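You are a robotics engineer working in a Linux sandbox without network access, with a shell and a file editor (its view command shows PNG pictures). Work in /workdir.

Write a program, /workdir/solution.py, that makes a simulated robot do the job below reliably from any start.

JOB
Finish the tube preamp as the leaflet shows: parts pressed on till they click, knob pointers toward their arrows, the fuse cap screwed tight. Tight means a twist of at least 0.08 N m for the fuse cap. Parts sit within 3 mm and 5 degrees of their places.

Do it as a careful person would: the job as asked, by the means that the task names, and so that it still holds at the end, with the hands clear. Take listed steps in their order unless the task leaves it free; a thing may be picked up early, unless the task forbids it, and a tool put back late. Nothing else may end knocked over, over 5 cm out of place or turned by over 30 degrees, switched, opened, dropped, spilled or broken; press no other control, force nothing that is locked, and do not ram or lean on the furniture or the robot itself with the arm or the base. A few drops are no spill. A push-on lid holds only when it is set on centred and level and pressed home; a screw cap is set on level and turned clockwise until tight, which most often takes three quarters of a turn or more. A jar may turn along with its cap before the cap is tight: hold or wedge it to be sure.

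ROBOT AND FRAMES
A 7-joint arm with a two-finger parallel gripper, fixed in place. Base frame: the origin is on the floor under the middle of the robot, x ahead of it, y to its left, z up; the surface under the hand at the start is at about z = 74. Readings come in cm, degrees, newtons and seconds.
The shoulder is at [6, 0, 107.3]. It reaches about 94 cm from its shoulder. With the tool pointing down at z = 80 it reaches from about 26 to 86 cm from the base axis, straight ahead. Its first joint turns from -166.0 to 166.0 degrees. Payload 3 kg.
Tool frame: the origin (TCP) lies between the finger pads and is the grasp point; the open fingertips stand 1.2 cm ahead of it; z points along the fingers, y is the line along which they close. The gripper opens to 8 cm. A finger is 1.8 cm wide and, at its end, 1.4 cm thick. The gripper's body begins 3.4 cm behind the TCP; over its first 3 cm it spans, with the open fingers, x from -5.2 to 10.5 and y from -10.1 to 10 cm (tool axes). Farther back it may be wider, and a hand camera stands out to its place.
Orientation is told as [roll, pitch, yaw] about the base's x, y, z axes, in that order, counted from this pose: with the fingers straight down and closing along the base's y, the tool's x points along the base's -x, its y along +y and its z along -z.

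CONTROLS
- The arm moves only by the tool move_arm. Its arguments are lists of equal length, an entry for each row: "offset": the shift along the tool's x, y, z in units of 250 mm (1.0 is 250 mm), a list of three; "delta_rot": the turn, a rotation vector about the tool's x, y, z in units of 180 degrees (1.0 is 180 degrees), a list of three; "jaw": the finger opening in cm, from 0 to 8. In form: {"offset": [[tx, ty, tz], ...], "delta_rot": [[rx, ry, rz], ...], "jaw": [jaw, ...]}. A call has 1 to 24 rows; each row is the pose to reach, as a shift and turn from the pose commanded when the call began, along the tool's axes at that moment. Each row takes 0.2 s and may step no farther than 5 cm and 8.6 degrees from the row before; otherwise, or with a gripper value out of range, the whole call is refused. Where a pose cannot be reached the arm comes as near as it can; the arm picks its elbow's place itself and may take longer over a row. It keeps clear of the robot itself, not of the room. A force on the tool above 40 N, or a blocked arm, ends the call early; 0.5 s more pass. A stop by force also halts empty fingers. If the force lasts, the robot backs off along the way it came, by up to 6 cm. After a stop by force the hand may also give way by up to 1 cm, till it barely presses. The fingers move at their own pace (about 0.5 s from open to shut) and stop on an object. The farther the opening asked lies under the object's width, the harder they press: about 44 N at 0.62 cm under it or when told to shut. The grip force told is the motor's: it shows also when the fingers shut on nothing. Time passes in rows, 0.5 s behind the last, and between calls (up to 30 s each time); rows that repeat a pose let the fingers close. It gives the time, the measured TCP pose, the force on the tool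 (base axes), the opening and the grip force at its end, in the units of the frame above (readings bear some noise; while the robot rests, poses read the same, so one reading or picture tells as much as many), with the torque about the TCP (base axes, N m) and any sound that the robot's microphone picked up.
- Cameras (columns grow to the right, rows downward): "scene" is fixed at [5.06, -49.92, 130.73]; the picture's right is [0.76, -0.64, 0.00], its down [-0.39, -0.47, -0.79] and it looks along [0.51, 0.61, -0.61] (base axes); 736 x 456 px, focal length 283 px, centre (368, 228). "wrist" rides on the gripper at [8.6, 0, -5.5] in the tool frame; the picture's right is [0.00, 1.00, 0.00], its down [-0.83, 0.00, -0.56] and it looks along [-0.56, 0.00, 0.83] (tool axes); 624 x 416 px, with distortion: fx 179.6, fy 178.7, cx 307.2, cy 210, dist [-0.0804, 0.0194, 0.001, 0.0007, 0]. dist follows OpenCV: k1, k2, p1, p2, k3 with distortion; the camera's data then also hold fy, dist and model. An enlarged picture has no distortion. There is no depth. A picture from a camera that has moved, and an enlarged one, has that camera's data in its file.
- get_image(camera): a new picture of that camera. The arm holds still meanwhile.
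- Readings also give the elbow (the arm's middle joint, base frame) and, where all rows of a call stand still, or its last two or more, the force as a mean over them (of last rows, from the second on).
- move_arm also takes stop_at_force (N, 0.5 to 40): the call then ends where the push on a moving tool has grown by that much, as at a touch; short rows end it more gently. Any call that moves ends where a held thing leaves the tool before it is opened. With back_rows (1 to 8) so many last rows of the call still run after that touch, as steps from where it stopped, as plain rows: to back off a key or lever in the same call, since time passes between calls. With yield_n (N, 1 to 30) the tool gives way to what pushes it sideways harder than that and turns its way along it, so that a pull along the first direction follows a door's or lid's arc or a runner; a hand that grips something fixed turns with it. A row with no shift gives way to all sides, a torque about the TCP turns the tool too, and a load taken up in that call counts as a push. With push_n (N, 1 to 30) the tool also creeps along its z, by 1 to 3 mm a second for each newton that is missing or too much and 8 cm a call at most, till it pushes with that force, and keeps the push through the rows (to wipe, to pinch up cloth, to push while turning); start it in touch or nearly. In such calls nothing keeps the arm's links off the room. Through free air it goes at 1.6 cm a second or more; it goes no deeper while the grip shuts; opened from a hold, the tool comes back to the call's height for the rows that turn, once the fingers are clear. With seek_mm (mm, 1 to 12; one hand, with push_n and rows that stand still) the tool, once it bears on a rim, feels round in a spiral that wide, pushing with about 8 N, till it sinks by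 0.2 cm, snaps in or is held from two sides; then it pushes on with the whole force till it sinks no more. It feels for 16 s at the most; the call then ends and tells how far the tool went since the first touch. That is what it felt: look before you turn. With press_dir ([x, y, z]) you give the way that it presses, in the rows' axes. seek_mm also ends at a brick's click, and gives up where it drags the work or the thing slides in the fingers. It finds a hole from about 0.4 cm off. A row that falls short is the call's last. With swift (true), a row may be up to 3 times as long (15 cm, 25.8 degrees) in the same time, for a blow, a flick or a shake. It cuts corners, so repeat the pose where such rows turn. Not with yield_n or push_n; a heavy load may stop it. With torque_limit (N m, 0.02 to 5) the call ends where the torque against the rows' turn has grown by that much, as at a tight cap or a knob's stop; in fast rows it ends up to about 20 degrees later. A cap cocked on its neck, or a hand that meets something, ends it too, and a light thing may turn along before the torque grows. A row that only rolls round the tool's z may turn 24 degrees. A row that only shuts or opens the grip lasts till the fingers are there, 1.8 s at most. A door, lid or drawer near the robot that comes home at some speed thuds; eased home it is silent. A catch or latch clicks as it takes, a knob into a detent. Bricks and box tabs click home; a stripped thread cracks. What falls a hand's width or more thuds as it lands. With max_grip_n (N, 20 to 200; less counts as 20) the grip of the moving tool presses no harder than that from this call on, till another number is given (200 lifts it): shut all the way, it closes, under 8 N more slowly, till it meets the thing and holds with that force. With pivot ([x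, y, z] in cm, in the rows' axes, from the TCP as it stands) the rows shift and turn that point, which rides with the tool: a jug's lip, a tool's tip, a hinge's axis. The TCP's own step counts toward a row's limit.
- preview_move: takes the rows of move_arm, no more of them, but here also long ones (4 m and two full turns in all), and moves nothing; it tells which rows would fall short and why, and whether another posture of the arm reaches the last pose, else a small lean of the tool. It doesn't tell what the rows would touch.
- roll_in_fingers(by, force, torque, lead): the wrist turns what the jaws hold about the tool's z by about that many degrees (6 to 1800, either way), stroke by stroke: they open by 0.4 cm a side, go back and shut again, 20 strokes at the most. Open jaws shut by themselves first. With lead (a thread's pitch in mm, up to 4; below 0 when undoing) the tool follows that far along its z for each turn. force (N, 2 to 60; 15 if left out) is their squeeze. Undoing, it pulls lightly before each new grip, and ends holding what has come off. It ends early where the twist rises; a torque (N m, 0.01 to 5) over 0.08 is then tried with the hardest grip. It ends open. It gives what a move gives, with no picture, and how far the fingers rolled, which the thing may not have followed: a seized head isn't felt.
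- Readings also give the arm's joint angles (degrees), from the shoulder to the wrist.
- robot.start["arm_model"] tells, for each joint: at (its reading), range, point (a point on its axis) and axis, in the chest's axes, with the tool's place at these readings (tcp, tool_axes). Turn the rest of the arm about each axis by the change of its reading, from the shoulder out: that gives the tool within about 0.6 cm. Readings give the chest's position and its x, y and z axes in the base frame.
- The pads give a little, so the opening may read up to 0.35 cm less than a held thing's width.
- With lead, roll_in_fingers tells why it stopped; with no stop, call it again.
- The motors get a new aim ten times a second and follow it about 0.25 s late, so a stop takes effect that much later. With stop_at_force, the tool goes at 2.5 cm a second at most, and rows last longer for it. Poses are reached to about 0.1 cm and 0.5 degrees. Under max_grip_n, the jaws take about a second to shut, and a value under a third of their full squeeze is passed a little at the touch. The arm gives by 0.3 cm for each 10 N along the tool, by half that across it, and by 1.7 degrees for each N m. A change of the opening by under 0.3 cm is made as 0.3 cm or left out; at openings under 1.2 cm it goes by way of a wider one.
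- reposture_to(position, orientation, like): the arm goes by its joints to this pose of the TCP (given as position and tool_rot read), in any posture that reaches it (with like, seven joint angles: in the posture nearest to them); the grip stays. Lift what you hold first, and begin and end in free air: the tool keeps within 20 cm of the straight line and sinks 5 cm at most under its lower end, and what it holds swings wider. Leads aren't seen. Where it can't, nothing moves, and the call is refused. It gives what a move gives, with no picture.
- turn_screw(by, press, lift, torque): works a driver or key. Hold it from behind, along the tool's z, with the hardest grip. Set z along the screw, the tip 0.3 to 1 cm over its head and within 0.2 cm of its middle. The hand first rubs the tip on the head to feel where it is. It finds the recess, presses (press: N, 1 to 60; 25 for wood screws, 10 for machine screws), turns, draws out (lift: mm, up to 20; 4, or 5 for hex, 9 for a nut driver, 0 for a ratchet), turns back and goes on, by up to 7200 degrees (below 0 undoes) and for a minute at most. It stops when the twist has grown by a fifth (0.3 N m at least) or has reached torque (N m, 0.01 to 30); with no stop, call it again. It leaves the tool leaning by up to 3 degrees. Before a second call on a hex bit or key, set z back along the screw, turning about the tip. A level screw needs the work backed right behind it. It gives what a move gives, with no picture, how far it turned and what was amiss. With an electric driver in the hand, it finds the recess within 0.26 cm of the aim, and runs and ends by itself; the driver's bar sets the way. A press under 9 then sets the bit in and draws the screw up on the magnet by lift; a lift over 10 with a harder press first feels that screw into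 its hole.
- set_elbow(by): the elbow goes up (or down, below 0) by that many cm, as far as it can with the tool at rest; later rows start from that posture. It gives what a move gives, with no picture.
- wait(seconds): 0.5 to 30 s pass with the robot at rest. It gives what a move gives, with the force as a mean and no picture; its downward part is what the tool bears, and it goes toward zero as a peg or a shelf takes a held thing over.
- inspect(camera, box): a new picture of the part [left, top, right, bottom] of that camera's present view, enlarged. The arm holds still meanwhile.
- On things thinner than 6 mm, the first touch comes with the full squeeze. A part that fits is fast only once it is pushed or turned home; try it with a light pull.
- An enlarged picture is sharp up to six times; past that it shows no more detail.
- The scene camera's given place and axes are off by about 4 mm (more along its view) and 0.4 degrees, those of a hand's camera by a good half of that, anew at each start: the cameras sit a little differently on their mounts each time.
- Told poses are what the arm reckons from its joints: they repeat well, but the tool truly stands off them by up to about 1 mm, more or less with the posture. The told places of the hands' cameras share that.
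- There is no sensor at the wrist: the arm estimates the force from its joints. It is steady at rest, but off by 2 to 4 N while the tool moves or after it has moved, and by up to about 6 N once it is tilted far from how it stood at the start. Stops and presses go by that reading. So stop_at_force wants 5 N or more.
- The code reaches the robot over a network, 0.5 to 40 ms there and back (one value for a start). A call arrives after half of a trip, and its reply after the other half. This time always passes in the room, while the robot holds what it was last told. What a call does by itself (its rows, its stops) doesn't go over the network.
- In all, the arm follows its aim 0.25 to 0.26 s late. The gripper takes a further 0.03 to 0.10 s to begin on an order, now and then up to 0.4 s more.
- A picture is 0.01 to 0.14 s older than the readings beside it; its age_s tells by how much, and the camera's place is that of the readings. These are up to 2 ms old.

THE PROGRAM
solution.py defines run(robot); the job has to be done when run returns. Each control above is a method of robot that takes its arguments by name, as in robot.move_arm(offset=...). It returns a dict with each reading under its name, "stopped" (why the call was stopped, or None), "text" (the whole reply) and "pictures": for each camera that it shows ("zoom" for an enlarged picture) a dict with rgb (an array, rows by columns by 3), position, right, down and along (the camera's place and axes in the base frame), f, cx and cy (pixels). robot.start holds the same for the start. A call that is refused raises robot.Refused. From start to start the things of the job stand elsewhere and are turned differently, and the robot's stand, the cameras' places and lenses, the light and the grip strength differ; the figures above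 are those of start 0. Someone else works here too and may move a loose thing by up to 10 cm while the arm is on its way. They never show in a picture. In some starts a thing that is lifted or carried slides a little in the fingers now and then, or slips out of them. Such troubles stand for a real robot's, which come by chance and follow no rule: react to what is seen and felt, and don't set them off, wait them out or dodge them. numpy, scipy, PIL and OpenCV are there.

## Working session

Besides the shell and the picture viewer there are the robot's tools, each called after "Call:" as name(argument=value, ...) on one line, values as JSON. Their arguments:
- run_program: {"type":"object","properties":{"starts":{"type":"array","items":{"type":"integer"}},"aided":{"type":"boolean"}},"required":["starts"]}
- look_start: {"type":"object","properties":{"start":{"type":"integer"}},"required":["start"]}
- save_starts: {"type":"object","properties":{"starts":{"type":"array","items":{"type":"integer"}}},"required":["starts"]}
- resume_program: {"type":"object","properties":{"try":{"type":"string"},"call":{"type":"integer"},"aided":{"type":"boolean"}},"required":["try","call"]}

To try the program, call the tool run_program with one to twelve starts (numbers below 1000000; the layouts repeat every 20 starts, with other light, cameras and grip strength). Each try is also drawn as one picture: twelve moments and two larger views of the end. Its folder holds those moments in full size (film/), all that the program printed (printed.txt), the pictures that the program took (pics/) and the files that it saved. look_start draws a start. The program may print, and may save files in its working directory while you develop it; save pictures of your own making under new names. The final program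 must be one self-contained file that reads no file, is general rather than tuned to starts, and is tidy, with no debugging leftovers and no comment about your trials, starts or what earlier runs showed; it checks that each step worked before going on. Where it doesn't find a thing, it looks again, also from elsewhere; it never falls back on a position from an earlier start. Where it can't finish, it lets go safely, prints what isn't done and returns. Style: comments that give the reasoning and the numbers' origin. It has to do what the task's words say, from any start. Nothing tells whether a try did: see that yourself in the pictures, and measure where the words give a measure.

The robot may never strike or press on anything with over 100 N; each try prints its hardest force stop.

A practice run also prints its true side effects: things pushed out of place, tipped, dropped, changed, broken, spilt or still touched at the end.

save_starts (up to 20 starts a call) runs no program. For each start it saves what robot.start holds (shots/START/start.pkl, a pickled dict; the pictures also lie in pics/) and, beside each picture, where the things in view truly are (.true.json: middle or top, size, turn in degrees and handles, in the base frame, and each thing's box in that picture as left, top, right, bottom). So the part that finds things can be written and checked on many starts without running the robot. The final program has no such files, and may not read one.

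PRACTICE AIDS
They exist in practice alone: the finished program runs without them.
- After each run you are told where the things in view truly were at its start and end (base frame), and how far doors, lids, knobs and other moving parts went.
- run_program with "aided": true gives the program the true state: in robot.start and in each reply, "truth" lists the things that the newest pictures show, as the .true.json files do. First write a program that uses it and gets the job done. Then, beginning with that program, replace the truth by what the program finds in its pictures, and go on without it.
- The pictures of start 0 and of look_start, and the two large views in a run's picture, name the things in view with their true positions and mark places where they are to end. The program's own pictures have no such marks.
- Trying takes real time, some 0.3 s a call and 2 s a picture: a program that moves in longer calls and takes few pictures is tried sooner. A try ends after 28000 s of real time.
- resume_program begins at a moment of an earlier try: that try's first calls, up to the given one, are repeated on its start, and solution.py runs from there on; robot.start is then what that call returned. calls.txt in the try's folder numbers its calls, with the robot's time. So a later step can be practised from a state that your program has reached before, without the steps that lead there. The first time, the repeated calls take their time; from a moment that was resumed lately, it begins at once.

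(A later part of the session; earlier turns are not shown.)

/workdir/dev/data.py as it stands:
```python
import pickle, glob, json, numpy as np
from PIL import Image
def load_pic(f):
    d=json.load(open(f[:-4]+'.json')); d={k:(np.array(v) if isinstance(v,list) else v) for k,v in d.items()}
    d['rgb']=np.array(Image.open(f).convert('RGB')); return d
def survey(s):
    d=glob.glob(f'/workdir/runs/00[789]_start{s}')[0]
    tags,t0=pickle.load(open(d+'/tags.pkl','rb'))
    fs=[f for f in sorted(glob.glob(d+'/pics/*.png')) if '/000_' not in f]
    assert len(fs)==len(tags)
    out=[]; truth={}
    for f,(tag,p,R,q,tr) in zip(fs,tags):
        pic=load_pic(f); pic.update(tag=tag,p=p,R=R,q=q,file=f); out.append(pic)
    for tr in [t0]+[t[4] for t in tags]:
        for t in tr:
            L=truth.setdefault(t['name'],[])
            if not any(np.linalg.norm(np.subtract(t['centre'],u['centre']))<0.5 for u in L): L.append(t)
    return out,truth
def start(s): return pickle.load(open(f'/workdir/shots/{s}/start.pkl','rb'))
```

```bash
cd /workdir; cat src/70_looking.py src/80_job.py
```

```text
# ---------------------------------------------------------------------------------------------
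# Getting about and looking
# ---------------------------------------------------------------------------------------------

class GiveUp(Exception):
    """The job cannot be finished."""


FLAT = np.array([1, 1, 1e-3, 1e-3, 1e-3, 3])  # the spread of a thing that only slides and turns
SURE = 0.4  # close views of a part fit it to 0.45 or more, and clutter to less than this

# Where to look first for the parts that stand in the trays: the foot, in the tray's frame.
STOCK = [(FITTINGS_TRAY, TRANSFORMER, (7.5, 3.2, 0.8)), (FITTINGS_TRAY, LARGE_TUBE, (7.5, -3.4, 0.8)),
         (FITTINGS_TRAY, GAIN_KNOB, (0, 3.2, 0.5)), (FITTINGS_TRAY, LEVEL_KNOB, (-7, 3.2, 0.5)),
         (FITTINGS_TRAY, FUSE_CAP, (-1, -3.4, 0.5)), (FITTINGS_TRAY, FUSE, (-8.5, -3.4, 0.5)),
         *[(TUBE_TRAY, SHIELD, (x, -3.2, 0.5)) for x in (-7.5, -0.5, 6.5)]]


class Scout:
    """Moves the hand about the bench and keeps the world in step with what the camera sees."""

    def __init__(self, robot):
        self.arm, self.world = Arm(robot), World()
        self.planner = Planner(self.arm, self.world)

    def check_hold(self):
        """Notices a part that has slipped out: the fingers have closed past its width."""
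        arm, world = self.arm, self.world
        if world.held and arm.width < world.grip.width - min(0.6, world.grip.width / 2):
            part, world.held = world.held, None
            part.frame, part.lost = arm.tool @ world.in_hand, True
            raise Trouble(f"the {part.kind.name} slipped out of the fingers")

    def travel(self, goal, joints=None):
        arm = self.arm
        if joints is None:
            joints = arm.model.solve(goal[None])[0][0]
        route = self.planner.route(goal, joints)
        if route is None:
            raise Trouble("there is no clear way for the hand")
        top, across, last = route
        if arm.misses(top, 0.3, 2):
            arm.move(top, 2.5)
            self.check_hold()
        arm.follow(across)
        self.check_hold()
        if arm.misses(across[-1], 1, 3):
            # The arm has run into a joint's limit. A change of posture may sink by 5 and
            # swing wide, so it is made well above everything.
            height = max(TABLE + 30 - across[-1, 2, 3], 0)
            arm.move(shifted(arm.tool, Z * max(TABLE + 30 - arm.tool[2, 3], 0)), 2.5)
            arm.reposture(shifted(across[-1], Z * height), last)
        arm.move(goal, 2.5)
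        self.check_hold()
        if arm.misses(goal, 1, 3):
            raise Trouble("the hand did not get where it was sent")

    def look(self, point, radius):
        """A view in which a held part counts as hiding what is behind it."""
        world, view = self.world, self.arm.look(point, radius)
        if world.held:
            view.hand += [solid.at(self.arm.tool @ world.in_hand) for solid in world.held.kind.solids]
        return view

    def views_of(self, points, distance, count, targets, without=None, avoid=()):
        """Pictures of the targets (point, radius) from each of `count` sides of the points."""
        views = []
        for tool, joints in self.planner.viewpoints(points, distance, count, without, avoid):
            self.travel(tool, joints)
            views += [self.look(*target) for target in targets]
        if not views:
            raise Trouble("the camera cannot be brought to look there")
        return views

    def close_views(self, point, radius, count=2, without=None, avoid=()):
        points = point + grid((-1.5, 1.5), (-1.5, 1.5), [0.8])
        return self.views_of(points, 17, count, [(point, radius)], without, avoid)

    def scan(self, centre, span, count=3, avoid=()):
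        """Pictures that cover the bench within `span` of a point, at 0.07 cm a pixel or finer."""
        centre = np.r_[centre[:2], TABLE + 1]
        tiles = int(np.ceil(span / 15))
        ticks = (np.arange(tiles) - (tiles - 1) / 2) * 2 * span / tiles * 0.85
        targets = [(centre + offset, span / tiles * 1.1) for offset in grid(ticks, ticks, [0])]
        rim = centre + 0.8 * span * spin(Z, np.arange(0, 360, 30)) @ X
        return self.views_of(rim, 20 + 0.6 * span, count, targets, avoid=avoid)

    def find_bench(self):
        """From the scene camera; failing that, from a sweep of the wrist camera as well."""
        arm = self.arm
        views = [View(arm.robot.start["pictures"]["scene"], np.zeros(6))]
        for turn in (0, 35, -70, None):
            frame, likeness = match_fixture(BENCH, views, pose(place=(40, 0, TABLE)), 70, 2,
                                            range(0, 360, 5))
            if likeness > 0.42:
                self.world.place(BENCH, frame)
                # Till it is measured, the leaflet is kept clear of as if it stood well forward.
                self.world.place(LEAFLET, frame @ pose(place=(15, 0, 0)))
                return
            if turn is None:
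                raise GiveUp("the bench is not in sight")
            arm.move(pose(spin(Z, turn)) @ arm.tool, 3)
            views.append(self.look(point_of(arm.tool @ arm.lens, 30 * Z), 99))

    def place_fixture(self, fixture, views, guess, span, step, yaws):
        """Matches and fits a fixture within `span` of a guess, with more pictures if need be."""
        for attempt in range(3):
            frame, likeness = match_fixture(fixture, views, guess, span + 4 * attempt, step, yaws)
            if likeness > 0.25:
                return self.world.place(fixture, fit(fixture, frame, views, FLAT, WIDE_REACHES)[0])
            views = views + self.scan(guess[:3, 3], 25, 1, [view.eye for view in views])
        raise GiveUp(f"the {fixture.name} is not in sight")

    def follow_fixtures(self, views):
        """Takes a new place for the chassis or a tray where the views fit that clearly better."""
        for fixture in (CHASSIS, TUBE_TRAY, FITTINGS_TRAY):
            old = self.world.fixtures[fixture]
            if plan_view(views, carry(old, grid((-8, 0, 8), (-5, 5), [fixture.level])))[1].mean() > 0.6:
                new, likeness = match_fixture(fixture, views, old, 13, 0.6, range(-45, 46, 3))
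                new, share = fit(fixture, new, views, FLAT, WIDE_REACHES)
                if likeness > 0.3 and share > 1.3 * fit(fixture, old, views, FLAT / 20, [0.07])[1]:
                    self.world.place(fixture, new)

    def measure_light(self, views):
        """The light's tint, from the bare wood in front of the leaflet and beside the mat."""
        wood = np.vstack([grid(np.arange(3, 15), np.arange(-40, 40, 2), [0.2]),
                          grid(np.arange(-30, 0, 2), [-22, -20, -18, 34, 36, 38], [0.2])])
        wood, solids = carry(self.world.fixtures[BENCH], wood), self.world.solids()
        tones = [view.sample(view.project(wood))[view.shows(wood, solids)] for view in views]
        self.arm.light[:] = np.median(np.vstack(tones), 0) / WOOD

    def measure_chassis(self):
        """Fits the chassis from four sides, which also tells how the camera sits on its mount."""
        world = self.world
        for _ in range(3):
            frame = world.fixtures[CHASSIS]
            views = self.views_of(carry(frame, grid((-10, 10), (-6, 6), [DECK + 2])), 21, 4,
                                  [(point_of(frame, DECK * Z), 12)])
            self.place_fixture(CHASSIS, views, frame, 13, 0.7, range(0, 360, 5))
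            mount = self.arm.mount.copy()
            frame, share = fit(CHASSIS, world.fixtures[CHASSIS], views, FLAT,
                               (0.3, 0.3, 0.2, 0.2, 0.1, 0.1, 0.05, 0.03), world.on_deck(),
                               calibrate=True)
            if share > 0.45:
                return world.place(CHASSIS, frame)
            self.arm.mount[:] = mount
        raise GiveUp("the chassis cannot be made out")

    def chassis_in_place(self, socket):
        """Checks the chassis's pose by one picture of a socket."""
        world, old = self.world, self.world.fixtures[CHASSIS]
        view = self.look(world.seat(socket, 1)[:3, 3], 8)
        new, share = fit(CHASSIS, old, [view], FLAT / 3, (0.3, *FINE_REACHES), world.on_deck())
        # In place, over 0.6 of its marks meet an edge, and one view puts it within 0.1.
        return share > 0.45 and length(point_of(new - old, (*socket, 0))) < 0.2

    def take_stock(self, tray, views):
        """Fits a tray and the parts that belong in it; any that is not there counts as lost."""
        world = self.world
        self.place_fixture(tray, views, world.fixtures[tray], 13, 0.5, range(-30, 31, 3))
        parts = [Part(kind, world.fixtures[tray] @ pose(place=foot))
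                 for holder, kind, foot in STOCK if holder is tray]
        world.parts += parts
        for part in parts:
            part.frame, sure = fit_standing(part.kind, part.frame, views, world.solids(part))
            part.lost = sure < 0.3

    def survey(self):
        world = self.world
        self.find_bench()
        bench, views = world.fixtures[BENCH], []
        for y in (-22, 22):
            views += self.views_of(carry(bench, grid((-20, 15), (y - 18, y + 18), [1])), 40, 1,
                                   [(point_of(bench, (-3, y + aside, 1)), 24) for aside in (-10, 10)])
        self.place_fixture(BENCH, views, bench, 4, 0.7, range(-6, 7))
        for fixture, place, span, step, yaws in (
                (CHASSIS, (0, 0, 0), 25, 0.7, range(0, 360, 5)),
                (TUBE_TRAY, (0, 25, 0), 15, 0.5, range(-30, 31, 3)),
                (FITTINGS_TRAY, (0, -25, 0), 15, 0.5, range(-30, 31, 3)),
                (LEAFLET, (19, 0, 0), 6, 0.3, range(-10, 11))):
            self.place_fixture(fixture, views, world.fixtures[BENCH] @ pose(place=place),
                               span, step, yaws)
        self.measure_light(views)
        self.measure_chassis()
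        fittings = self.scan(world.fixtures[FITTINGS_TRAY][:3, 3], 14, 2)
        self.take_stock(FITTINGS_TRAY, fittings)
        # The small tubes have rolled out of their rack, as far as 21 from the tray's middle.
        tubes = self.scan(world.fixtures[TUBE_TRAY][:3, 3], 25)
        self.take_stock(TUBE_TRAY, tubes)
        world.place(BENCH, fit(BENCH, world.fixtures[BENCH], views + fittings + tubes, FLAT,
                               WIDE_REACHES, world.solids()[1:])[0])
        world.parts += [Part(SMALL_TUBE, world.fixtures[TUBE_TRAY], lost=True) for _ in range(3)]
        self.pick_out(SMALL_TUBE, tubes, world.fixtures[TUBE_TRAY][:3, 3], 26)

    def identify(self, part, views, point):
        """The likeliest pose of a part near a point, and how sure it is.

        It may lie or stand about, or have dropped onto or into a free socket of its kind.
        """
        world, kind, solids = self.world, part.kind, self.world.solids(part)
        seats = [world.seat(socket, height) for other, socket in STEPS
                 if other is kind and world.installed(kind, socket) in (None, part)
                 for height in np.linspace(kind.home, kind.rim, 4)]
        found = pin_down(kind, views, point, 2.5, solids)
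        found += [fit_standing(kind, seat, views, solids) for seat in seats
                  if length(seat[:2, 3] - point[:2]) < 2.5]
        for index, (frame, sure) in enumerate(found):
            blanks = sum(length(point_of(frame, kind.middle) - blank) < 1 for blank in world.blanks)
            found[index] = frame, sure - 0.08 * blanks
        return max(found, key=lambda fitted: fitted[1], default=(None, 0.0))

    def examine(self, part, point):
        """Looks closely for a part near a point, and notes its pose if it is there."""
        kind, solids = part.kind, self.world.solids(part)
        radius = kind.height / 2 + 2.4
        views = self.close_views(point, radius, 2, part)
        frame, sure = self.identify(part, views, point)
        if SURE - 0.12 < sure < SURE + 0.1:  # a third side settles a doubt
            point = point_of(frame, kind.middle)
            views += self.close_views(point, radius, 1, part, [view.eye for view in views])
            frame, sure = self.identify(part, views, point)
        if sure > SURE:
            frame = at_rest(kind, frame, solids)
            if kind.pointer and frame[2, 2] > 0.99:
                frame = fit_standing(kind, frame, views, solids)[0]
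            part.frame, part.lost = frame, False
        return sure > SURE

    def pick_out(self, kind, views, centre, span):
        """Spots the lost parts of a kind in wide views, and examines the likeliest spots."""
        tried = []
        for frame, sure in spot_parts(kind, views, centre, span, self.world.solids(), 80, 1.5):
            lost = [part for part in self.world.loose(kind) if part.lost]
            middle = point_of(frame, kind.middle)
            if not lost or sure < 0.15 or len(tried) == 7:
                break
            if (all(length(middle - other) > 1.8 for other in tried)
                    and fits_in(kind, frame, self.world.solids())):
                tried.append(middle)
                self.examine(lost[0], middle)

    def find(self, part):
        """Finds a lost part: where it was, else ever wider round there, else on the whole bench."""
        world, kind = self.world, part.kind
        last = part.middle
        floor = floor_under(last[None, :2], world.solids())[0]
        last[2] = min(last[2], floor + kind.height / 2 + 0.8)
        if self.examine(part, last):
            return
        areas = sorted(carry(world.fixtures[BENCH], grid((-22, 8), (-40, 0, 40), [0])),
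                       key=lambda area: length(area - last))
        for centre, span in [(last, 14), (last, 25), *[(area, 26) for area in areas]]:
            views = self.scan(centre, span)
            self.follow_fixtures(views)
            self.pick_out(kind, views, centre, span)
            if not part.lost:
                return
        raise GiveUp(f"a {kind.name} is nowhere in sight")
# ---------------------------------------------------------------------------------------------
# The job
# ---------------------------------------------------------------------------------------------

GRIP_FORCE = 45  # holds against the hardest press, and does no harm to glass
LIGHT_PUSH = 9  # clear of the force reading's wander, and too little to force anything
TIGHT = 0.12  # N m: half as much again as is asked of the cap
GIVE = np.array([0.015, 0.015, 0.03])  # how far the arm gives for each N, by the manual
POINTER_ERROR = 2.5  # half of what is allowed; a pointer is read to within 1 degree
SEEN = 0.3  # a single view fits a part that is there to 0.45 or more, and bare ground to 0.2


class Builder(Scout):
    """Takes the parts, and sets them down or installs them."""

    def refit(self, part):
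        """A part's pose by one picture from where the hand is, and whether it is as expected."""
        kind, solids = part.kind, self.world.solids(part)
        views = [self.look(part.middle, kind.height / 2 + 2)]
        if part.upright:
            frame, sure = fit_standing(kind, part.frame, views, solids)
        else:
            frame, sure = fit_part(kind, part.frame, views, solids, spread=LOOSE / 3)
        return frame, (sure > SEEN and length(point_of(frame, kind.middle) - part.middle) < 0.5
                       and length(turn_between(part.frame, frame)) < 12)

    def grasp(self, part, grip):
        arm, world, kind = self.arm, self.world, part.kind
        arm.jaw = grip.opening
        taking, out, in_hand = grip.taking, way_out(grip.taking), np.linalg.inv(grip.pose)
        self.travel(shifted(taking, HOVER * out))
        frame, as_expected = self.refit(part)  # it may have been moved since it was last seen
        if not as_expected and not part.confirmed:
            before, part.lost = part.middle, True
            self.find(part)
            part.confirmed = length(part.middle - before) < 0.3
            raise Trouble(f"the {kind.name} was not as it had been seen")
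        if as_expected and part.upright:
            taking = shifted(taking, (frame - part.frame)[:3, 3])
            in_hand, part.frame = in_hand @ pose(spin(Z, turn_between(part.frame, frame)[2])), frame
        part.confirmed = False
        there = arm.feel_to(shifted(taking, 1.5 * out)) and arm.feel_to(taking)
        if there:
            arm.set_jaw(0, max_grip_n=GRIP_FORCE)
        # The pads give by up to 0.35; a crooked part reads wider.
        if not there or not -0.4 < arm.width - grip.width < 0.6:
            part.lost = True
            if there:
                world.blanks.append(part.middle)
            self.let_go(grip.opening)
            raise Trouble(f"the fingers did not get hold of the {kind.name}")
        # The fingers centre the part along y, but not across that.
        missed = (taking[:3, 3] - arm.tool[:3, 3]) @ arm.tool[:3, :3]
        world.held, world.grip, world.in_hand = part, grip, shifted(in_hand, missed * (1, 0, 1))

    def take(self, part, grip):
        self.grasp(part, grip)
        self.rise()
        self.check_hold()

    def rise(self):
        """Draws the hand up, at first slowly."""
        arm = self.arm
        for way, step in ((2.5, 0.5), (HOVER - 2.5, 1.5)):
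            if not arm.move(shifted(arm.tool, way * way_out(arm.tool)), step):
                return

    def let_go(self, opening):
        self.arm.set_jaw(opening)
        self.world.held = None
        self.rise()

    def follow_slide(self):
        """Corrects the held part's pose in the fingers if a picture shows that it has slid.

        Between flat pads it can only slide along them and swivel about their normal. Both run
        partly along the camera's sight, so they are measured to no better than 0.2 and 4
        degrees, and to twice that on a part that is held from the side.
        """
        arm, world = self.arm, self.world
        kind, expected = world.held.kind, arm.tool @ world.in_hand
        view = arm.look(point_of(expected, kind.middle), kind.height / 2 + 1.5)
        seen, sure = fit(kind, expected, [view], (0.3, 0.05, 0.3, 0.3, 5, 0.3),
                         (0.3, *FINE_REACHES), about=arm.tool)
        slide = max(length((seen - expected)[:3, 3]) / 0.35,
                    length(turn_between(expected, seen)) / 5.5)
        if sure < SEEN or slide < 1 + world.grip.lean / 70:
            return False
        world.in_hand = np.linalg.inv(arm.tool) @ seen
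        return True

    def holding_at(self, frame):
        """The tool's pose that has the held part at a pose."""
        return frame @ np.linalg.inv(self.world.in_hand)

    def bring_over(self, socket, height):
        """Carries the held part to that height over a socket, till neither it nor the chassis
        has shifted on the way; returns the pose that it is to be lowered to."""
        measured = False
        for _ in range(6):
            goal = self.planner.goal_of_held(socket)
            self.travel(self.holding_at(shifted(goal, height * Z)))
            if not measured and not self.chassis_in_place(socket):
                self.measure_chassis()
                measured = True
            elif not self.follow_slide():
                return goal
        raise Trouble(f"the {self.world.held.kind.name} could not be lined up")

    def set_down(self):
        arm, world, part = self.arm, self.world, self.world.held
        goal = self.planner.goal_of_held(None)
        self.travel(self.holding_at(shifted(goal, 3 * Z)))
        arm.feel_to(self.holding_at(shifted(goal, 0.5 * Z)))
        # Rows this short end the move within a few newtons of the touch.
        arm.move(self.holding_at(shifted(goal, -0.8 * Z)), 0.12, stop_at_force=7)
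        self.check_hold()
        part.frame = shifted(goal, (arm.tool @ world.in_hand - goal)[:3, 3] * (1, 1, 0))
        self.let_go(world.grip.opening + 0.6)
        part.lost = not part.upright  # it may roll

    def install(self, socket):
        arm, world, part, kind = self.arm, self.world, self.world.held, self.world.held.kind
        # Its foot first meets the socket, or what stands in it already.
        entry = max([kind.rim] + [other.kind.home + other.kind.height for other in world.parts
                                  if other.socket == socket]) - kind.home
        goal = self.bring_over(socket, max(entry + 1.5, 6))
        arm.feel_to(self.holding_at(shifted(goal, (entry + 0.6) * Z)))
        self.check_hold()
        arm.settle(self.holding_at(shifted(goal, (entry + 0.5) * Z)))
        self.check_hold()
        since = len(arm.sounds)
        home = self.lower_in(goal) and (kind in (FUSE, FUSE_CAP) or self.press_home(since))
        # Loaded, the arm would jump when the fingers open.
        arm.move(shifted(arm.tool, GIVE * arm.force))
        if not home:
            arm.move(shifted(arm.tool, (entry + 2) * Z), 0.5)
            self.check_hold()
            raise Trouble(f"the {kind.name} did not go home")
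        tight = kind is not FUSE_CAP or self.screw_tight()
        part.frame = goal
        self.let_go(world.grip.opening)
        if not tight or arm.heard("pop", since):  # the sound of a part that comes off again
            part.lost = True
            raise Trouble(f"the {kind.name} is not fast")
        if kind is FUSE or kind.pointer:
            self.check_seated(part)
        part.socket = socket

    def push(self, rows, force, relief=0.0, **options):
        """Presses straight down, however the tool leans, with its aim shifted by `relief`."""
        arm = self.arm
        arm.follow(np.tile(shifted(arm.tool, relief), (rows, 1, 1)), push_n=force,
                   press_dir=(-arm.tool[2, :3]).tolist(), **options)
        self.check_hold()

    def lower_in(self, goal):
        """Lowers the held part into its socket, feeling for the hole where it bears on the rim;
        returns whether it has come to rest more than half way in."""
        def height():
            return (self.arm.tool @ self.world.in_hand - goal)[2, 3]

        kind, searches = self.world.held.kind, 0
        while searches < 3:
            before = height()
            self.push(int(np.clip(before / 0.35 + 3, 4, 20)), LIGHT_PUSH)  # it creeps 0.35 a row
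            if before - height() < 0.3:
                if height() < (kind.rim - kind.home) / 2:
                    return True
                self.push(3, LIGHT_PUSH, seek_mm=4)
                searches += 1
            if height() < -1.5:  # there is no socket under it
                break
        return False

    def press_home(self, since):
        """Presses ever harder till the part clicks."""
        arm = self.arm
        for force in (16, 20, 24, 27, 30):
            if not arm.heard("snap", since):
                # Under load the arm strays sideways, which would jam the part.
                self.push(8, force, GIVE * arm.force * (1, 1, 0))
        # The push ends at 30 N; each 0.1 farther adds about 3 N, short of the stop at 40.
        for _ in range(2):
            if not arm.heard("snap", since):
                arm.move(shifted(arm.tool, -0.1 * Z))
                arm.stay(3)
        return arm.heard("snap", since)

    def screw_tight(self):
        """Turns the cap, which takes about three turns, till the wrist feels the twist asked."""
        arm = self.arm
        for _ in range(4):
            arm.note(arm.robot.roll_in_fingers(by=700, force=20, torque=TIGHT, lead=1.2))
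            if arm.stopped and "twist" in arm.stopped:
                return True
        return False

    def check_seated(self, part):
        """Looks at what no click tells: that the fuse has stayed in, and where a knob points."""
        seat = part.frame
        frame, as_expected = self.refit(part)
        if not as_expected:
            part.lost, part.socket = True, None
            self.find(part)
            frame = part.frame
            if not part.upright or length((frame - seat)[:3, 3] * (1, 1, 0.5)) > 0.4:
                raise Trouble(f"the {part.kind.name} did not stay in its socket")
        part.frame = pose(frame[:3, :3], seat[:3, 3])

    def pointer_error(self, knob):
        return wrap(yaw_of(knob.frame) - yaw_of(self.world.fixtures[CHASSIS]))

    def aim_pointer(self, knob):
        """Turns an installed knob, which may have twisted in the fingers, toward its arrow."""
        arm, world = self.arm, self.world
        move = self.planner.own_move(knob, knob.socket, 0, world.solids(knob))
        if move is None or move.socket is None:
            raise Trouble(f"no grip can be had on the {knob.kind.name}")
        self.grasp(knob, move.grip)
        turn = spin(Z, -self.pointer_error(knob))
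        arm.feel_to(pose(turn @ arm.tool[:3, :3], arm.tool[:3, 3]))
        knob.frame = move.goal
        self.let_go(move.grip.opening)
        self.check_seated(knob)
        knob.socket = move.socket

    def advance(self, parts, socket):
        """Makes one move toward a socket, or toward standing up, with the handiest of the parts."""
        world = self.world
        for part in parts:
            if part.lost:
                self.find(part)

        def handiness(part):
            return part.upright, clearance(world.solids(part)[1:], part.middle[None] + Z, 9)

        moves = (self.planner.next_move(part, socket)
                 for part in sorted(parts, key=handiness, reverse=True))
        move = next(filter(None, moves), None)
        if move is None:
            raise Trouble(f"no grip can be had on the {parts[0].kind.name}")
        self.take(move.part, move.grip)
        return self.install(socket) if move.socket else self.set_down()

    def attempt(self, action, *arguments):
        """Does something that may go wrong; what a mishap leaves in the hand is set down."""
        for _ in range(4):
            try:
                return action(*arguments)
            except Trouble as trouble:
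                print(f"Trying again: {trouble}.")
            if not self.world.held:
                return None
            action, arguments = self.set_down, ()
        raise GiveUp(f"the {self.world.held.kind.name} cannot be set down")

    def done(self, kind, socket):
        part = self.world.installed(kind, socket)
        return part and not (kind.pointer and abs(self.pointer_error(part)) > POINTER_ERROR)

    def work(self):
        world = self.world
        self.survey()
        # The tubes that lie about are stood up first, while nothing tall is on the chassis.
        for _ in range(20):
            lying = [part for part in world.loose(SMALL_TUBE) if part.lost or not part.upright]
            if lying:
                self.attempt(self.advance, lying, None)
        for kind, socket in STEPS:
            for _ in range(15):
                if not world.installed(kind, socket):
                    self.attempt(self.advance, world.loose(kind), socket)
                elif not self.done(kind, socket):
                    self.attempt(self.aim_pointer, world.installed(kind, socket))
            if not self.done(kind, socket):
                raise GiveUp(f"the {kind.name} cannot be installed")

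    def withdraw(self):
        """Raises the hand clear. What it still holds is first lowered till it bears, and left."""
        arm = self.arm
        if self.world.held:
            arm.feel_to(shifted(arm.tool, (TABLE - arm.tool[2, 3]) * Z))
            self.let_go(self.world.grip.opening)
        arm.move(shifted(arm.tool, max(TABLE + 24 - arm.tool[2, 3], 0) * Z), 2.5)


def run(robot):
    builder = Builder(robot)
    try:
        builder.work()
    except (GiveUp, Trouble, robot.Refused) as reason:
        print(f"Stopping: {reason}.")
    builder.withdraw()
    missing = [kind.name for kind, socket in STEPS if not builder.done(kind, socket)]
    print("Not installed: " + ", ".join(missing) if missing else "The preamp is finished.")
```

```bash
cd /workdir; ls dev; cat dev/trace.py dev/exp_scatter.py dev/exp_drop.py dev/build.py dev/tr.sh dev/tr2.sh
```

```text
base.py
build.py
crops.py
data.py
exp1.py
exp2.py
exp_drop.py
exp_knob.py
exp_scatter.py
exphead.py
fixtures.pkl
gt2.pkl
joint.py
kin.py
knobs.py
lib.py
mont.py
mounts.pkl
plot.py
run_survey.py
slide2.py
slide3.py
slides.py
sor0.py
survey.py
t1.py
test_deck.py
test_pin.py
test_plan.py
test_scan.py
test_seat.py
tr.sh
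tr2.sh
trace.py
tubes.pkl
vis0.py
# ---- development tracing (never part of the final file)
import pickle as _pk, time as _time, traceback as _tb
np.set_printoptions(precision=2, suppress=True, linewidth=200)
_LOG = []; _T = {'truth': [], 'n': 0, 'pics': 0, 't': 0, 'b': None}
_out = open('trace.txt', 'w')
def say(*a): print(*a, file=_out, flush=True)
_NAMES = {'transformer': 'plug-in transformer', 'shield': 'tube shield'}
def true_of(kind, frame):
    m = point_of(frame, kind.middle); c = [t for t in _T['truth'] if t['name'] == _NAMES.get(kind.name, kind.name)]
    if not c: return 'no truth'
    t = min(c, key=lambda t: length(np.array(t['centre']) - m)); d = np.array(t['centre']) - m
    return 'true-est %s tilt %s/%.0f' % (d, t['tilt'], np.degrees(np.arccos(np.clip(frame[2, 2], -1, 1)))) + (' yaw %s/%.1f' % (t['yaw'], yaw_of(frame)) if kind.pointer else '')
class Spy:
    def __init__(s, r): s.r = r; s.start = r.start; s.Refused = r.Refused
    def __getattr__(s, name):
        def call(**kw):
            r = getattr(s.r, name)(**kw); _T['n'] += 1; _T['t'] = r.get('time_s', _T['t']); _T['last'] = r
            if name == 'inspect': _T['pics'] += 1; _T['truth'] = r.get('truth', [])
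            elif r['stopped'] or r.get('heard') or name != 'move_arm' or 'push_n' in kw:
                b = _T['b']; h = (b.arm.tool @ b.world.in_hand)[2, 3] + r['position'][2] - b.arm.tool[2, 3] if b.world.held else 0
                say('     .', _T['n'], name if name != 'move_arm' else '', {k: v for k, v in kw.items() if k not in ('offset', 'delta_rot', 'jaw', 'press_dir', 'position', 'orientation', 'like')}, r['position'], 'foot %.2f' % h, 'F', r.get('mean force', r['force']), 'w', r['gripper_width'], (r['stopped'] or '')[:90], r.get('heard', ''), (r.get('fingers rolled'), r.get('ft_torque')) if name == 'roll_in_fingers' else '')
            return r
        return call
def wrap_method(cls, name, before=None, after=None):
    f = getattr(cls, name)
    def g(self, *a, **k):
        if before: before(self, *a, **k)
        r = f(self, *a, **k)
        if after: after(self, r, *a, **k)
        return r
    setattr(cls, name, g)
def wrap_function(name, after):
    f = globals()[name]
    def g(*a, **k):
        r = f(*a, **k); after(r, *a, **k); return r
    globals()[name] = g
def stamp(): return '[c%d p%d t%.0f]' % (_T['n'], _T['pics'], _T['t'])
def _take(s, part, grip): say(stamp(), 'TAKE', part.kind.name, part.middle, 'ends' if grip.width > 4 else 'lean %.0f' % grip.lean, 'tilt %.0f short %.2f open %.2f room %.2f' % (tilt_of(grip.taking), length(grip.pose[:2, 3]), grip.opening, grip.room))
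wrap_method(Builder, 'take', _take)
wrap_method(Builder, 'set_down', lambda s: say(stamp(), ' SET DOWN'))
wrap_method(Builder, 'install', lambda s, so: say(stamp(), ' INSTALL', so))
wrap_method(Planner, 'best_move', None, lambda s, m, part, grips, *a: say('    goal', 'upright' if m.goal[2, 2] > .9 else 'lying', m.goal[:3, 3], 'room %.2f' % m.room) if m and s.world.held else None)
wrap_method(Builder, 'refit', None, lambda s, r, p: say('    refit', p.kind.name, r[1], 'shift', point_of(r[0], p.kind.middle) - p.middle, 'turn %.1f' % length(turn_between(p.frame, r[0])), true_of(p.kind, r[0])))
def _before_slide(s): _T['in_hand'] = s.world.in_hand
def _inhand(s, r):
    w = s.world; k = w.held.kind; T = s.arm.tool; H = _T['in_hand']
    say('    in hand: width', s.arm.width, 'SLID %s %s' % ((w.in_hand - H)[:3, 3], turn_between(H, w.in_hand)) if r else '', true_of(k, T @ w.in_hand))
    _LOG.append(dict(what='hand', pic=_T['pics'], kind=k.name, tool=T, in_hand=H, width=s.arm.width, truth=_T['truth']))
wrap_method(Builder, 'follow_slide', _before_slide, _inhand)
wrap_method(Scout, 'chassis_in_place', None, lambda s, r, so: say('    chassis NOT in place') if not r else None)
wrap_method(Scout, 'examine', None, lambda s, r, part, point: say(stamp(), '  examine', part.kind.name, point, r, true_of(part.kind, part.frame) if r else ''))
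wrap_method(Arm, 'follow', None, lambda s, r, tools, **k: say('     ! follow short', s.stopped, s.joints, 'miss', tools[-1, :3, 3] - s.tool[:3, 3], turn_between(s.tool, tools[-1])) if not k and s.misses(tools[-1], 1, 2) else None)
wrap_method(Scout, 'scan', lambda s, c, span, *a: say(stamp(), '  scan', c, span))
wrap_method(Arm, 'look', None, lambda s, r, *a: _LOG.append(dict(what='pic', point=a[0], pic=_T['pics'], tool=s.tool, width=s.width, truth=_T['truth'], parts=[(p.kind.name, p.frame, p.lost, p.socket, p is _T['b'].world.held) for p in _T['b'].world.parts])))
wrap_method(Scout, 'identify', None, lambda s, r, part, v, p: say('    identify %.2f' % r[1], len(v), point_of(r[0], part.kind.middle) if r[1] else '', true_of(part.kind, r[0]) if r[1] else ''))
wrap_method(Scout, 'take_stock', None, lambda s, r, *a: say('    stock lost:', [p.kind.name for p in s.world.parts if p.lost]))
_init = Scout.__init__
def _new_init(s, robot): _T['b'] = s; _init(s, robot)
Scout.__init__ = _new_init
wrap_method(Trouble, '__init__', lambda s, *a: say(stamp(), 'TROUBLE', *a))
_run = run
def run(robot):
    t = _time.process_time()
    try: _run(Spy(robot))
    except Exception: say('\n'.join(l for l in _tb.format_exc().split('\n') if '^^' not in l and '~~' not in l)[-900:]); print(_tb.format_exc()[-150:])
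    b = _T['b']; say(stamp(), 'END cpu %.0f' % (_time.process_time() - t))
    _pk.dump(dict(log=_LOG, mount=b.arm.mount, light=b.arm.light, fixtures={k.name: v for k, v in b.world.fixtures.items()}), open('log.pkl', 'wb'))
# ---- development only: topples parts on purpose and practises standing them up again
def _work(self):
    arm, world = self.arm, self.world
    dice = np.random.default_rng(int(abs(arm.robot.start['position'][0] * 100 + arm.optics['f'] * 1000)))
    self.survey()
    for kind in _KINDS:
        part = world.loose(kind)[0]
        try:
            if part.lost: self.find(part)
            if not part.upright: continue
            move = self.planner.own_move(part, None, 0, world.solids(part))
            self.take(part, move.grip)
            rests = self.planner.rests(part, True); at = rests[dice.integers(len(rests))][:3, 3]
            for _ in range(30):
                R = spin(Z, dice.uniform(0, 360)) @ spin(Y, dice.uniform(40, 60)) @ DOWN
                T = pose(R, at + Z * (kind.height + 2.5))
                if self.planner.judge(T[None], kind.width, 6, world.solids(part))[0][0] > 0.2: break
            self.travel(T)
            part.frame = arm.tool @ world.in_hand; arm.set_jaw(7); arm.stay(5); world.held = None; self.rise(); part.lost = True
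            say('   DROP', kind.name, at)
            for _ in range(4):
                if part.lost or not part.upright: self.attempt(self.advance, [part], None)
            if part.upright: self.examine(part, part.middle)
            say('RESULT', kind.name, part.upright, part.lost, true_of(kind, part.frame))
        except (GiveUp, Trouble) as e:
            say('RESULT', kind.name, 'gave up', e)
            if world.held: self.let_go(7)
        if _T['t'] > 2000: break
_KINDS = [FUSE_CAP, GAIN_KNOB, FUSE, SHIELD, LARGE_TUBE, TRANSFORMER, LEVEL_KNOB, FUSE_CAP]
Builder.work = _work
# ---- development only: lets parts fall on purpose, to practise finding them again
_D = {'left': None, 'dice': None, 'p': 0.4, 'limit': 2600}
def _plan_drop(s, part, grip):
    if _D['dice'] is None: _D['dice'] = np.random.default_rng(int(abs(s.arm.robot.start['position'][0] * 100 + s.arm.optics['f'] * 1000)))
    _D['left'] = None; _D['next'] = int(_D['dice'].uniform(3, 62)) if _D['dice'].random() < _D['p'] * (0.4 if part.kind is SMALL_TUBE and not part.upright else 1) else None
    if _T['t'] > _D['limit']: raise GiveUp('time')
def _arm_drop(s, r, part, grip): _D['left'] = _D['next']
wrap_method(Builder, 'take', _plan_drop)
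wrap_method(Builder, 'grasp', None, _arm_drop)
def _check_time(s, *a):
    if _T['t'] > _D['limit']: raise GiveUp('time')
wrap_method(Scout, 'scan', _check_time)
_getattr = Spy.__getattr__
def _dropping(s, name):
    call = _getattr(s, name)
    if name != 'move_arm': return call
    def g(**kw):
        b = _T['b']; n = len(kw['jaw'])
        if not b.world.held or 'push_n' in kw or kw['jaw'][0] > 0: _D['left'] = None
        if _D['left'] is None or n <= _D['left']:
            if _D['left'] is not None: _D['left'] -= n
            return call(**kw)
        k = _D['left']; _D['left'] = None; w = min(b.arm.width + 1.2, 8)
        pad = lambda rows: (rows + rows[-1:] * 3)[:k + 3]
        r = call(offset=pad(kw['offset']), delta_rot=pad(kw['delta_rot']), jaw=[0.0] * k + [w] * 3)
        call(offset=[[0, 0, 0]] * 2, delta_rot=[[0, 0, 0]] * 2, jaw=[w] * 2)
        r = call(offset=[[0, 0, 0]] * 3, delta_rot=[[0, 0, 0]] * 3, jaw=[0.0] * 3)
        say('   DROP', b.world.held.kind.name, r['position'], 'w', r['gripper_width'])
        r['stopped'] = 'the held thing left the tool'
        return r
    return g
Spy.__getattr__ = _dropping
import glob, sys
src='\n\n'.join(open(f).read().rstrip('\n')+'\n' for f in sorted(glob.glob('/workdir/src/*.py')))
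for extra in sys.argv[1:]: src+='\n\n'+open(extra).read()
open('/workdir/solution.py','w').write(src)
print(src.count('\n'),'lines')
#!/bin/bash
# short trace: only the events round trouble
grep -v "push_n\|in hand: width [0-9.]*  true\|goal \|stop_at_force': 7\|SET DOWN\|stock lost: \[\]" $1/trace.txt | uniq -f3 | grep -E -B${2:-2} -A${3:-6} "DROP|TROUBLE|SLID|NOT|END|Trace" | cut -c1-170
#!/bin/bash
grep -v "push_n\|in hand: width [0-9.]*  true\|goal \|stop_at_force': 7\|SET DOWN\|stock lost: \[\]\|examine\|thud" $1/trace.txt | sed 's/true-est/Δ/; s/the force on the tool changed.*//; s/  */ /g' | awk '/DROP/{p=1} p' | cut -c1-140
```

```bash
cd /workdir; ls runs | tail -40; cat dev/slide3.py; cat dev/knobs.py | head -40; cat dev/lib.py
```

```text
021_start23
021_start24
021_start26
021_start29
021_start30
021_start31
021_start32
021_start33
021_start35
021_start36
021_start37
021_start38
022_start22
023_start23
023_start27
024_start23
024_start25
024_start30
024_start35
024_start36
024_start38
025_start29
026_start20
026_start21
026_start22
026_start24
026_start26
026_start28
026_start29
026_start31
026_start32
026_start33
026_start34
026_start37
027_start21
027_start26
027_start34
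027_start37
028_start20
028_start29
exec(open('/workdir/dev/slides.py').read().split("if __name__")[0])
import multiprocessing as mp
def job(run):
    out=[]
    fs=[f for f in sorted(glob.glob(run+'/pics/*.png')) if '/000_' not in f]
    if run[-2:] in ('21','26','32'): return []
    for L,a,b in pairs(run):
        K=KINDS[a['kind']]
        def view(r): return View(data.load_pic(fs[r['pic']-1]),L['mount'],[o.at(r['tool']) for o in fingers(r['width'])+HAND[:1]],L['light'])
        sol=[o.at(L['fixtures'][fx.name]) for fx in (TUBE_TRAY,FITTINGS_TRAY) for o in fx.solids]
        H=[]
        for r in (a,b):
            F,s=fit(K,r['tool']@r['in_hand'],[view(r)],(0.3, 0.05, 0.3, 0.3, 5, 0.3),(0.3,*FINE_REACHES),sol,about=r['tool']); H.append(np.linalg.inv(r['tool'])@F)
        def d(H1,H0): return np.r_[point_of(H1-H0,K.middle)[[0,2]],(H1-H0)[[0,2],3],Rotation.from_matrix(H1[:3,:3]@H0[:3,:3].T).as_rotvec(degrees=True)[1]]
        out.append((run[-11:],K.name,b['pic'],tilt_of(np.linalg.inv(a['in_hand'])),d(H[1],a['in_hand']),d(H[1],H[0]),b['c']-a['c'],b['t']['tilt'] if (b['tool']@b['in_hand'])[2,2]>.99 else 0))
    return out
if __name__=='__main__':
    cv2.setNumThreads(1)
    with mp.Pool(2) as pl: R=sum(pl.map(job,sorted(glob.glob(sys.argv[1]))),[])
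    for k in sorted({r[1] for r in R}):
      for lo,hi in ((0,45),(45,70),(70,180)):
        Q=[r for r in R if r[1]==k and lo<=r[3]<hi and r[7]<3]
        if Q:
          A=np.array([r[4] for r in Q]); D=np.array([r[5] for r in Q])
          print('%-12s'%k,lo,len(Q),'abs mean',A.mean(0),'max',np.abs(A).max(0),' diff max',np.abs(D).max(0))
    for r in R:
        if r[7]>=3: print(r)
exec(open('/workdir/dev/lib.py').read())
def logged(run):
    L=pickle.load(open(f'/workdir/runs/{run}/log.pkl','rb'))
    fs=[f for f in sorted(glob.glob(f'/workdir/runs/{run}/pics/*.png'),key=lambda f:int(f.split('/')[-1].split('_')[0])) if '/000_' not in f]
    pics={r['pic']:r for r in L['log'] if r['what']=='pic'}
    def view(n):
        r=pics[n]; return View(data.load_pic(fs[n-1]),L['mount'],[o.at(r['tool']) for o in fingers(r['width'])+HAND[:1]],L['light'])
    return L,pics,view
RUNS=['023_start27','024_start23','024_start25','024_start30','024_start35','024_start36','024_start38']
def knob_cases(runs=RUNS):
    for run in runs:
        L,pics,view=logged(run); seen=set()
        for r in L['log']:
            if r['what']=='hand' and 'knob' in r['kind']:
                K=GAIN_KNOB if 'gain' in r['kind'] else LEVEL_KNOB
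                t=[t for t in r['truth'] if t['name']==r['kind']][0]
                F=r['tool']@r['in_hand']
                if (r['kind'],r['pic']-1) not in seen:
                    t0=[t for t in pics[r['pic']-1]['truth'] if t['name']==r['kind']][0]
                    yield run,K,'hover',view(r['pic']-1),F,t0['yaw'],r['tool']
                seen.add((r['kind'],r['pic'])); seen.add((r['kind'],r['pic']+1))
                yield run,K,'hand',view(r['pic']),F,t['yaw'],r['tool']
if __name__=='__main__':
    ims=[]
    for run,K,what,v,F,yaw,T in knob_cases(RUNS[:3]):
        F=pose(spin(Z,yaw),F[:3,3]); t=np.arange(-1.5,1.5,.015)
        P=carry(F,grid(t,t,[2.0])); ims.append(show(v.sample(v.project(P)).reshape(len(t),len(t),3)))
    montage(ims,6)
import glob, sys, pickle, time
sys.path.insert(0,'/workdir/dev')
for _f in sorted(glob.glob('/workdir/src/*.py')): exec(compile(open(_f).read(),_f,'exec'))
import data
np.set_printoptions(precision=2,suppress=True,linewidth=160)
def draw(view, c, gain=0.7, scale=1, im=None, colour=(255,0,0)):
    if im is None: im = cv2.resize((255 * np.clip(view.tone,0,1) ** (2*gain)).astype('uint8'), None, fx=scale, fy=scale, interpolation=cv2.INTER_CUBIC)
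    for (u, v), row in zip(view.project(c[:, :3]), c):
        if abs(u)+abs(v)<5000: cv2.circle(im, (int(16 * ((u + .5) * scale - .5)), int(16 * ((v + .5) * scale - .5))), 14, colour if row[6] != 2 else (0, 255, 255), -1, cv2.LINE_AA, 4)
    return im
def montage(ims, cols, name='/tmp/a.png'):
    h = max(i.shape[0] for i in ims); w = max(i.shape[1] for i in ims)
    M = np.zeros((h * ((len(ims) + cols - 1) // cols), w * cols, 3), 'uint8')
    for k, i in enumerate(ims): M[k // cols * h:k // cols * h + i.shape[0], k % cols * w:k % cols * w + i.shape[1]] = i
    cv2.imwrite(name, M[..., ::-1])
def show(t): return (255*np.clip(t,0,1)**1.4).astype('uint8')
MOUNTS=pickle.load(open('/workdir/dev/mounts.pkl','rb'))
def mount_of(s):
    m=np.array(MOUNTS[s][3:9]); m[2]-=.047; return m
FIX=pickle.load(open('/workdir/dev/fixtures.pkl','rb'))
TUBES=pickle.load(open('/workdir/dev/tubes.pkl','rb'))
def fixture_solids(s): return [o.at(FIX[s][fx.name]) for fx in (BENCH,CHASSIS,TUBE_TRAY,FITTINGS_TRAY,LEAFLET) for o in fx.solids]
def light_of(s,V,solids):
    P=carry(FIX[s]['bench'],grid(np.arange(-38,15,2),np.arange(-45,44,2),[0.01]))
    L=carry(np.linalg.inv(FIX[s]['bench']),P); P=P[~((L[:,0]<3)&(L[:,1]>-16)&(L[:,1]<32))]
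    return np.median(np.vstack([v.sample(v.project(P[v.shows(P+Z*.2,solids)])) for v in V]),0)/WOOD
RUNS2={int(f.split('start')[1].split('/')[0]):f[:-11] for f in sorted(glob.glob('/workdir/runs/0[12]*/survey.pkl'))}
def survey2(s, tags=None):
    d=RUNS2[s]; S=pickle.load(open(d+'/survey.pkl','rb'))
    fs=[f for f in sorted(glob.glob(d+'/pics/*.png')) if '/000_' not in f]; assert len(fs)==len(S['saved'])
    S['views']={}
    for f,(tag,tool,width,point) in zip(fs,S['saved']):
        if tags and not tag.startswith(tags): continue
        v=View(data.load_pic(f),S['mount'],[o.at(tool) for o in fingers(width)+HAND[:1]],S['light']); v.point=point; v.file=f
        S['views'].setdefault(tag,[]).append(v)
    w=S['world']=World()
    for fx in (BENCH,CHASSIS,TUBE_TRAY,FITTINGS_TRAY,LEAFLET): w.fixtures[fx]=S['fixtures'][fx.name]
    for x in (-7.5, -.5, 6.5): w.parts.append(Part(SHIELD, w.fixtures[TUBE_TRAY] @ pose(place=(x, -3.2, .5))))
    return S
```

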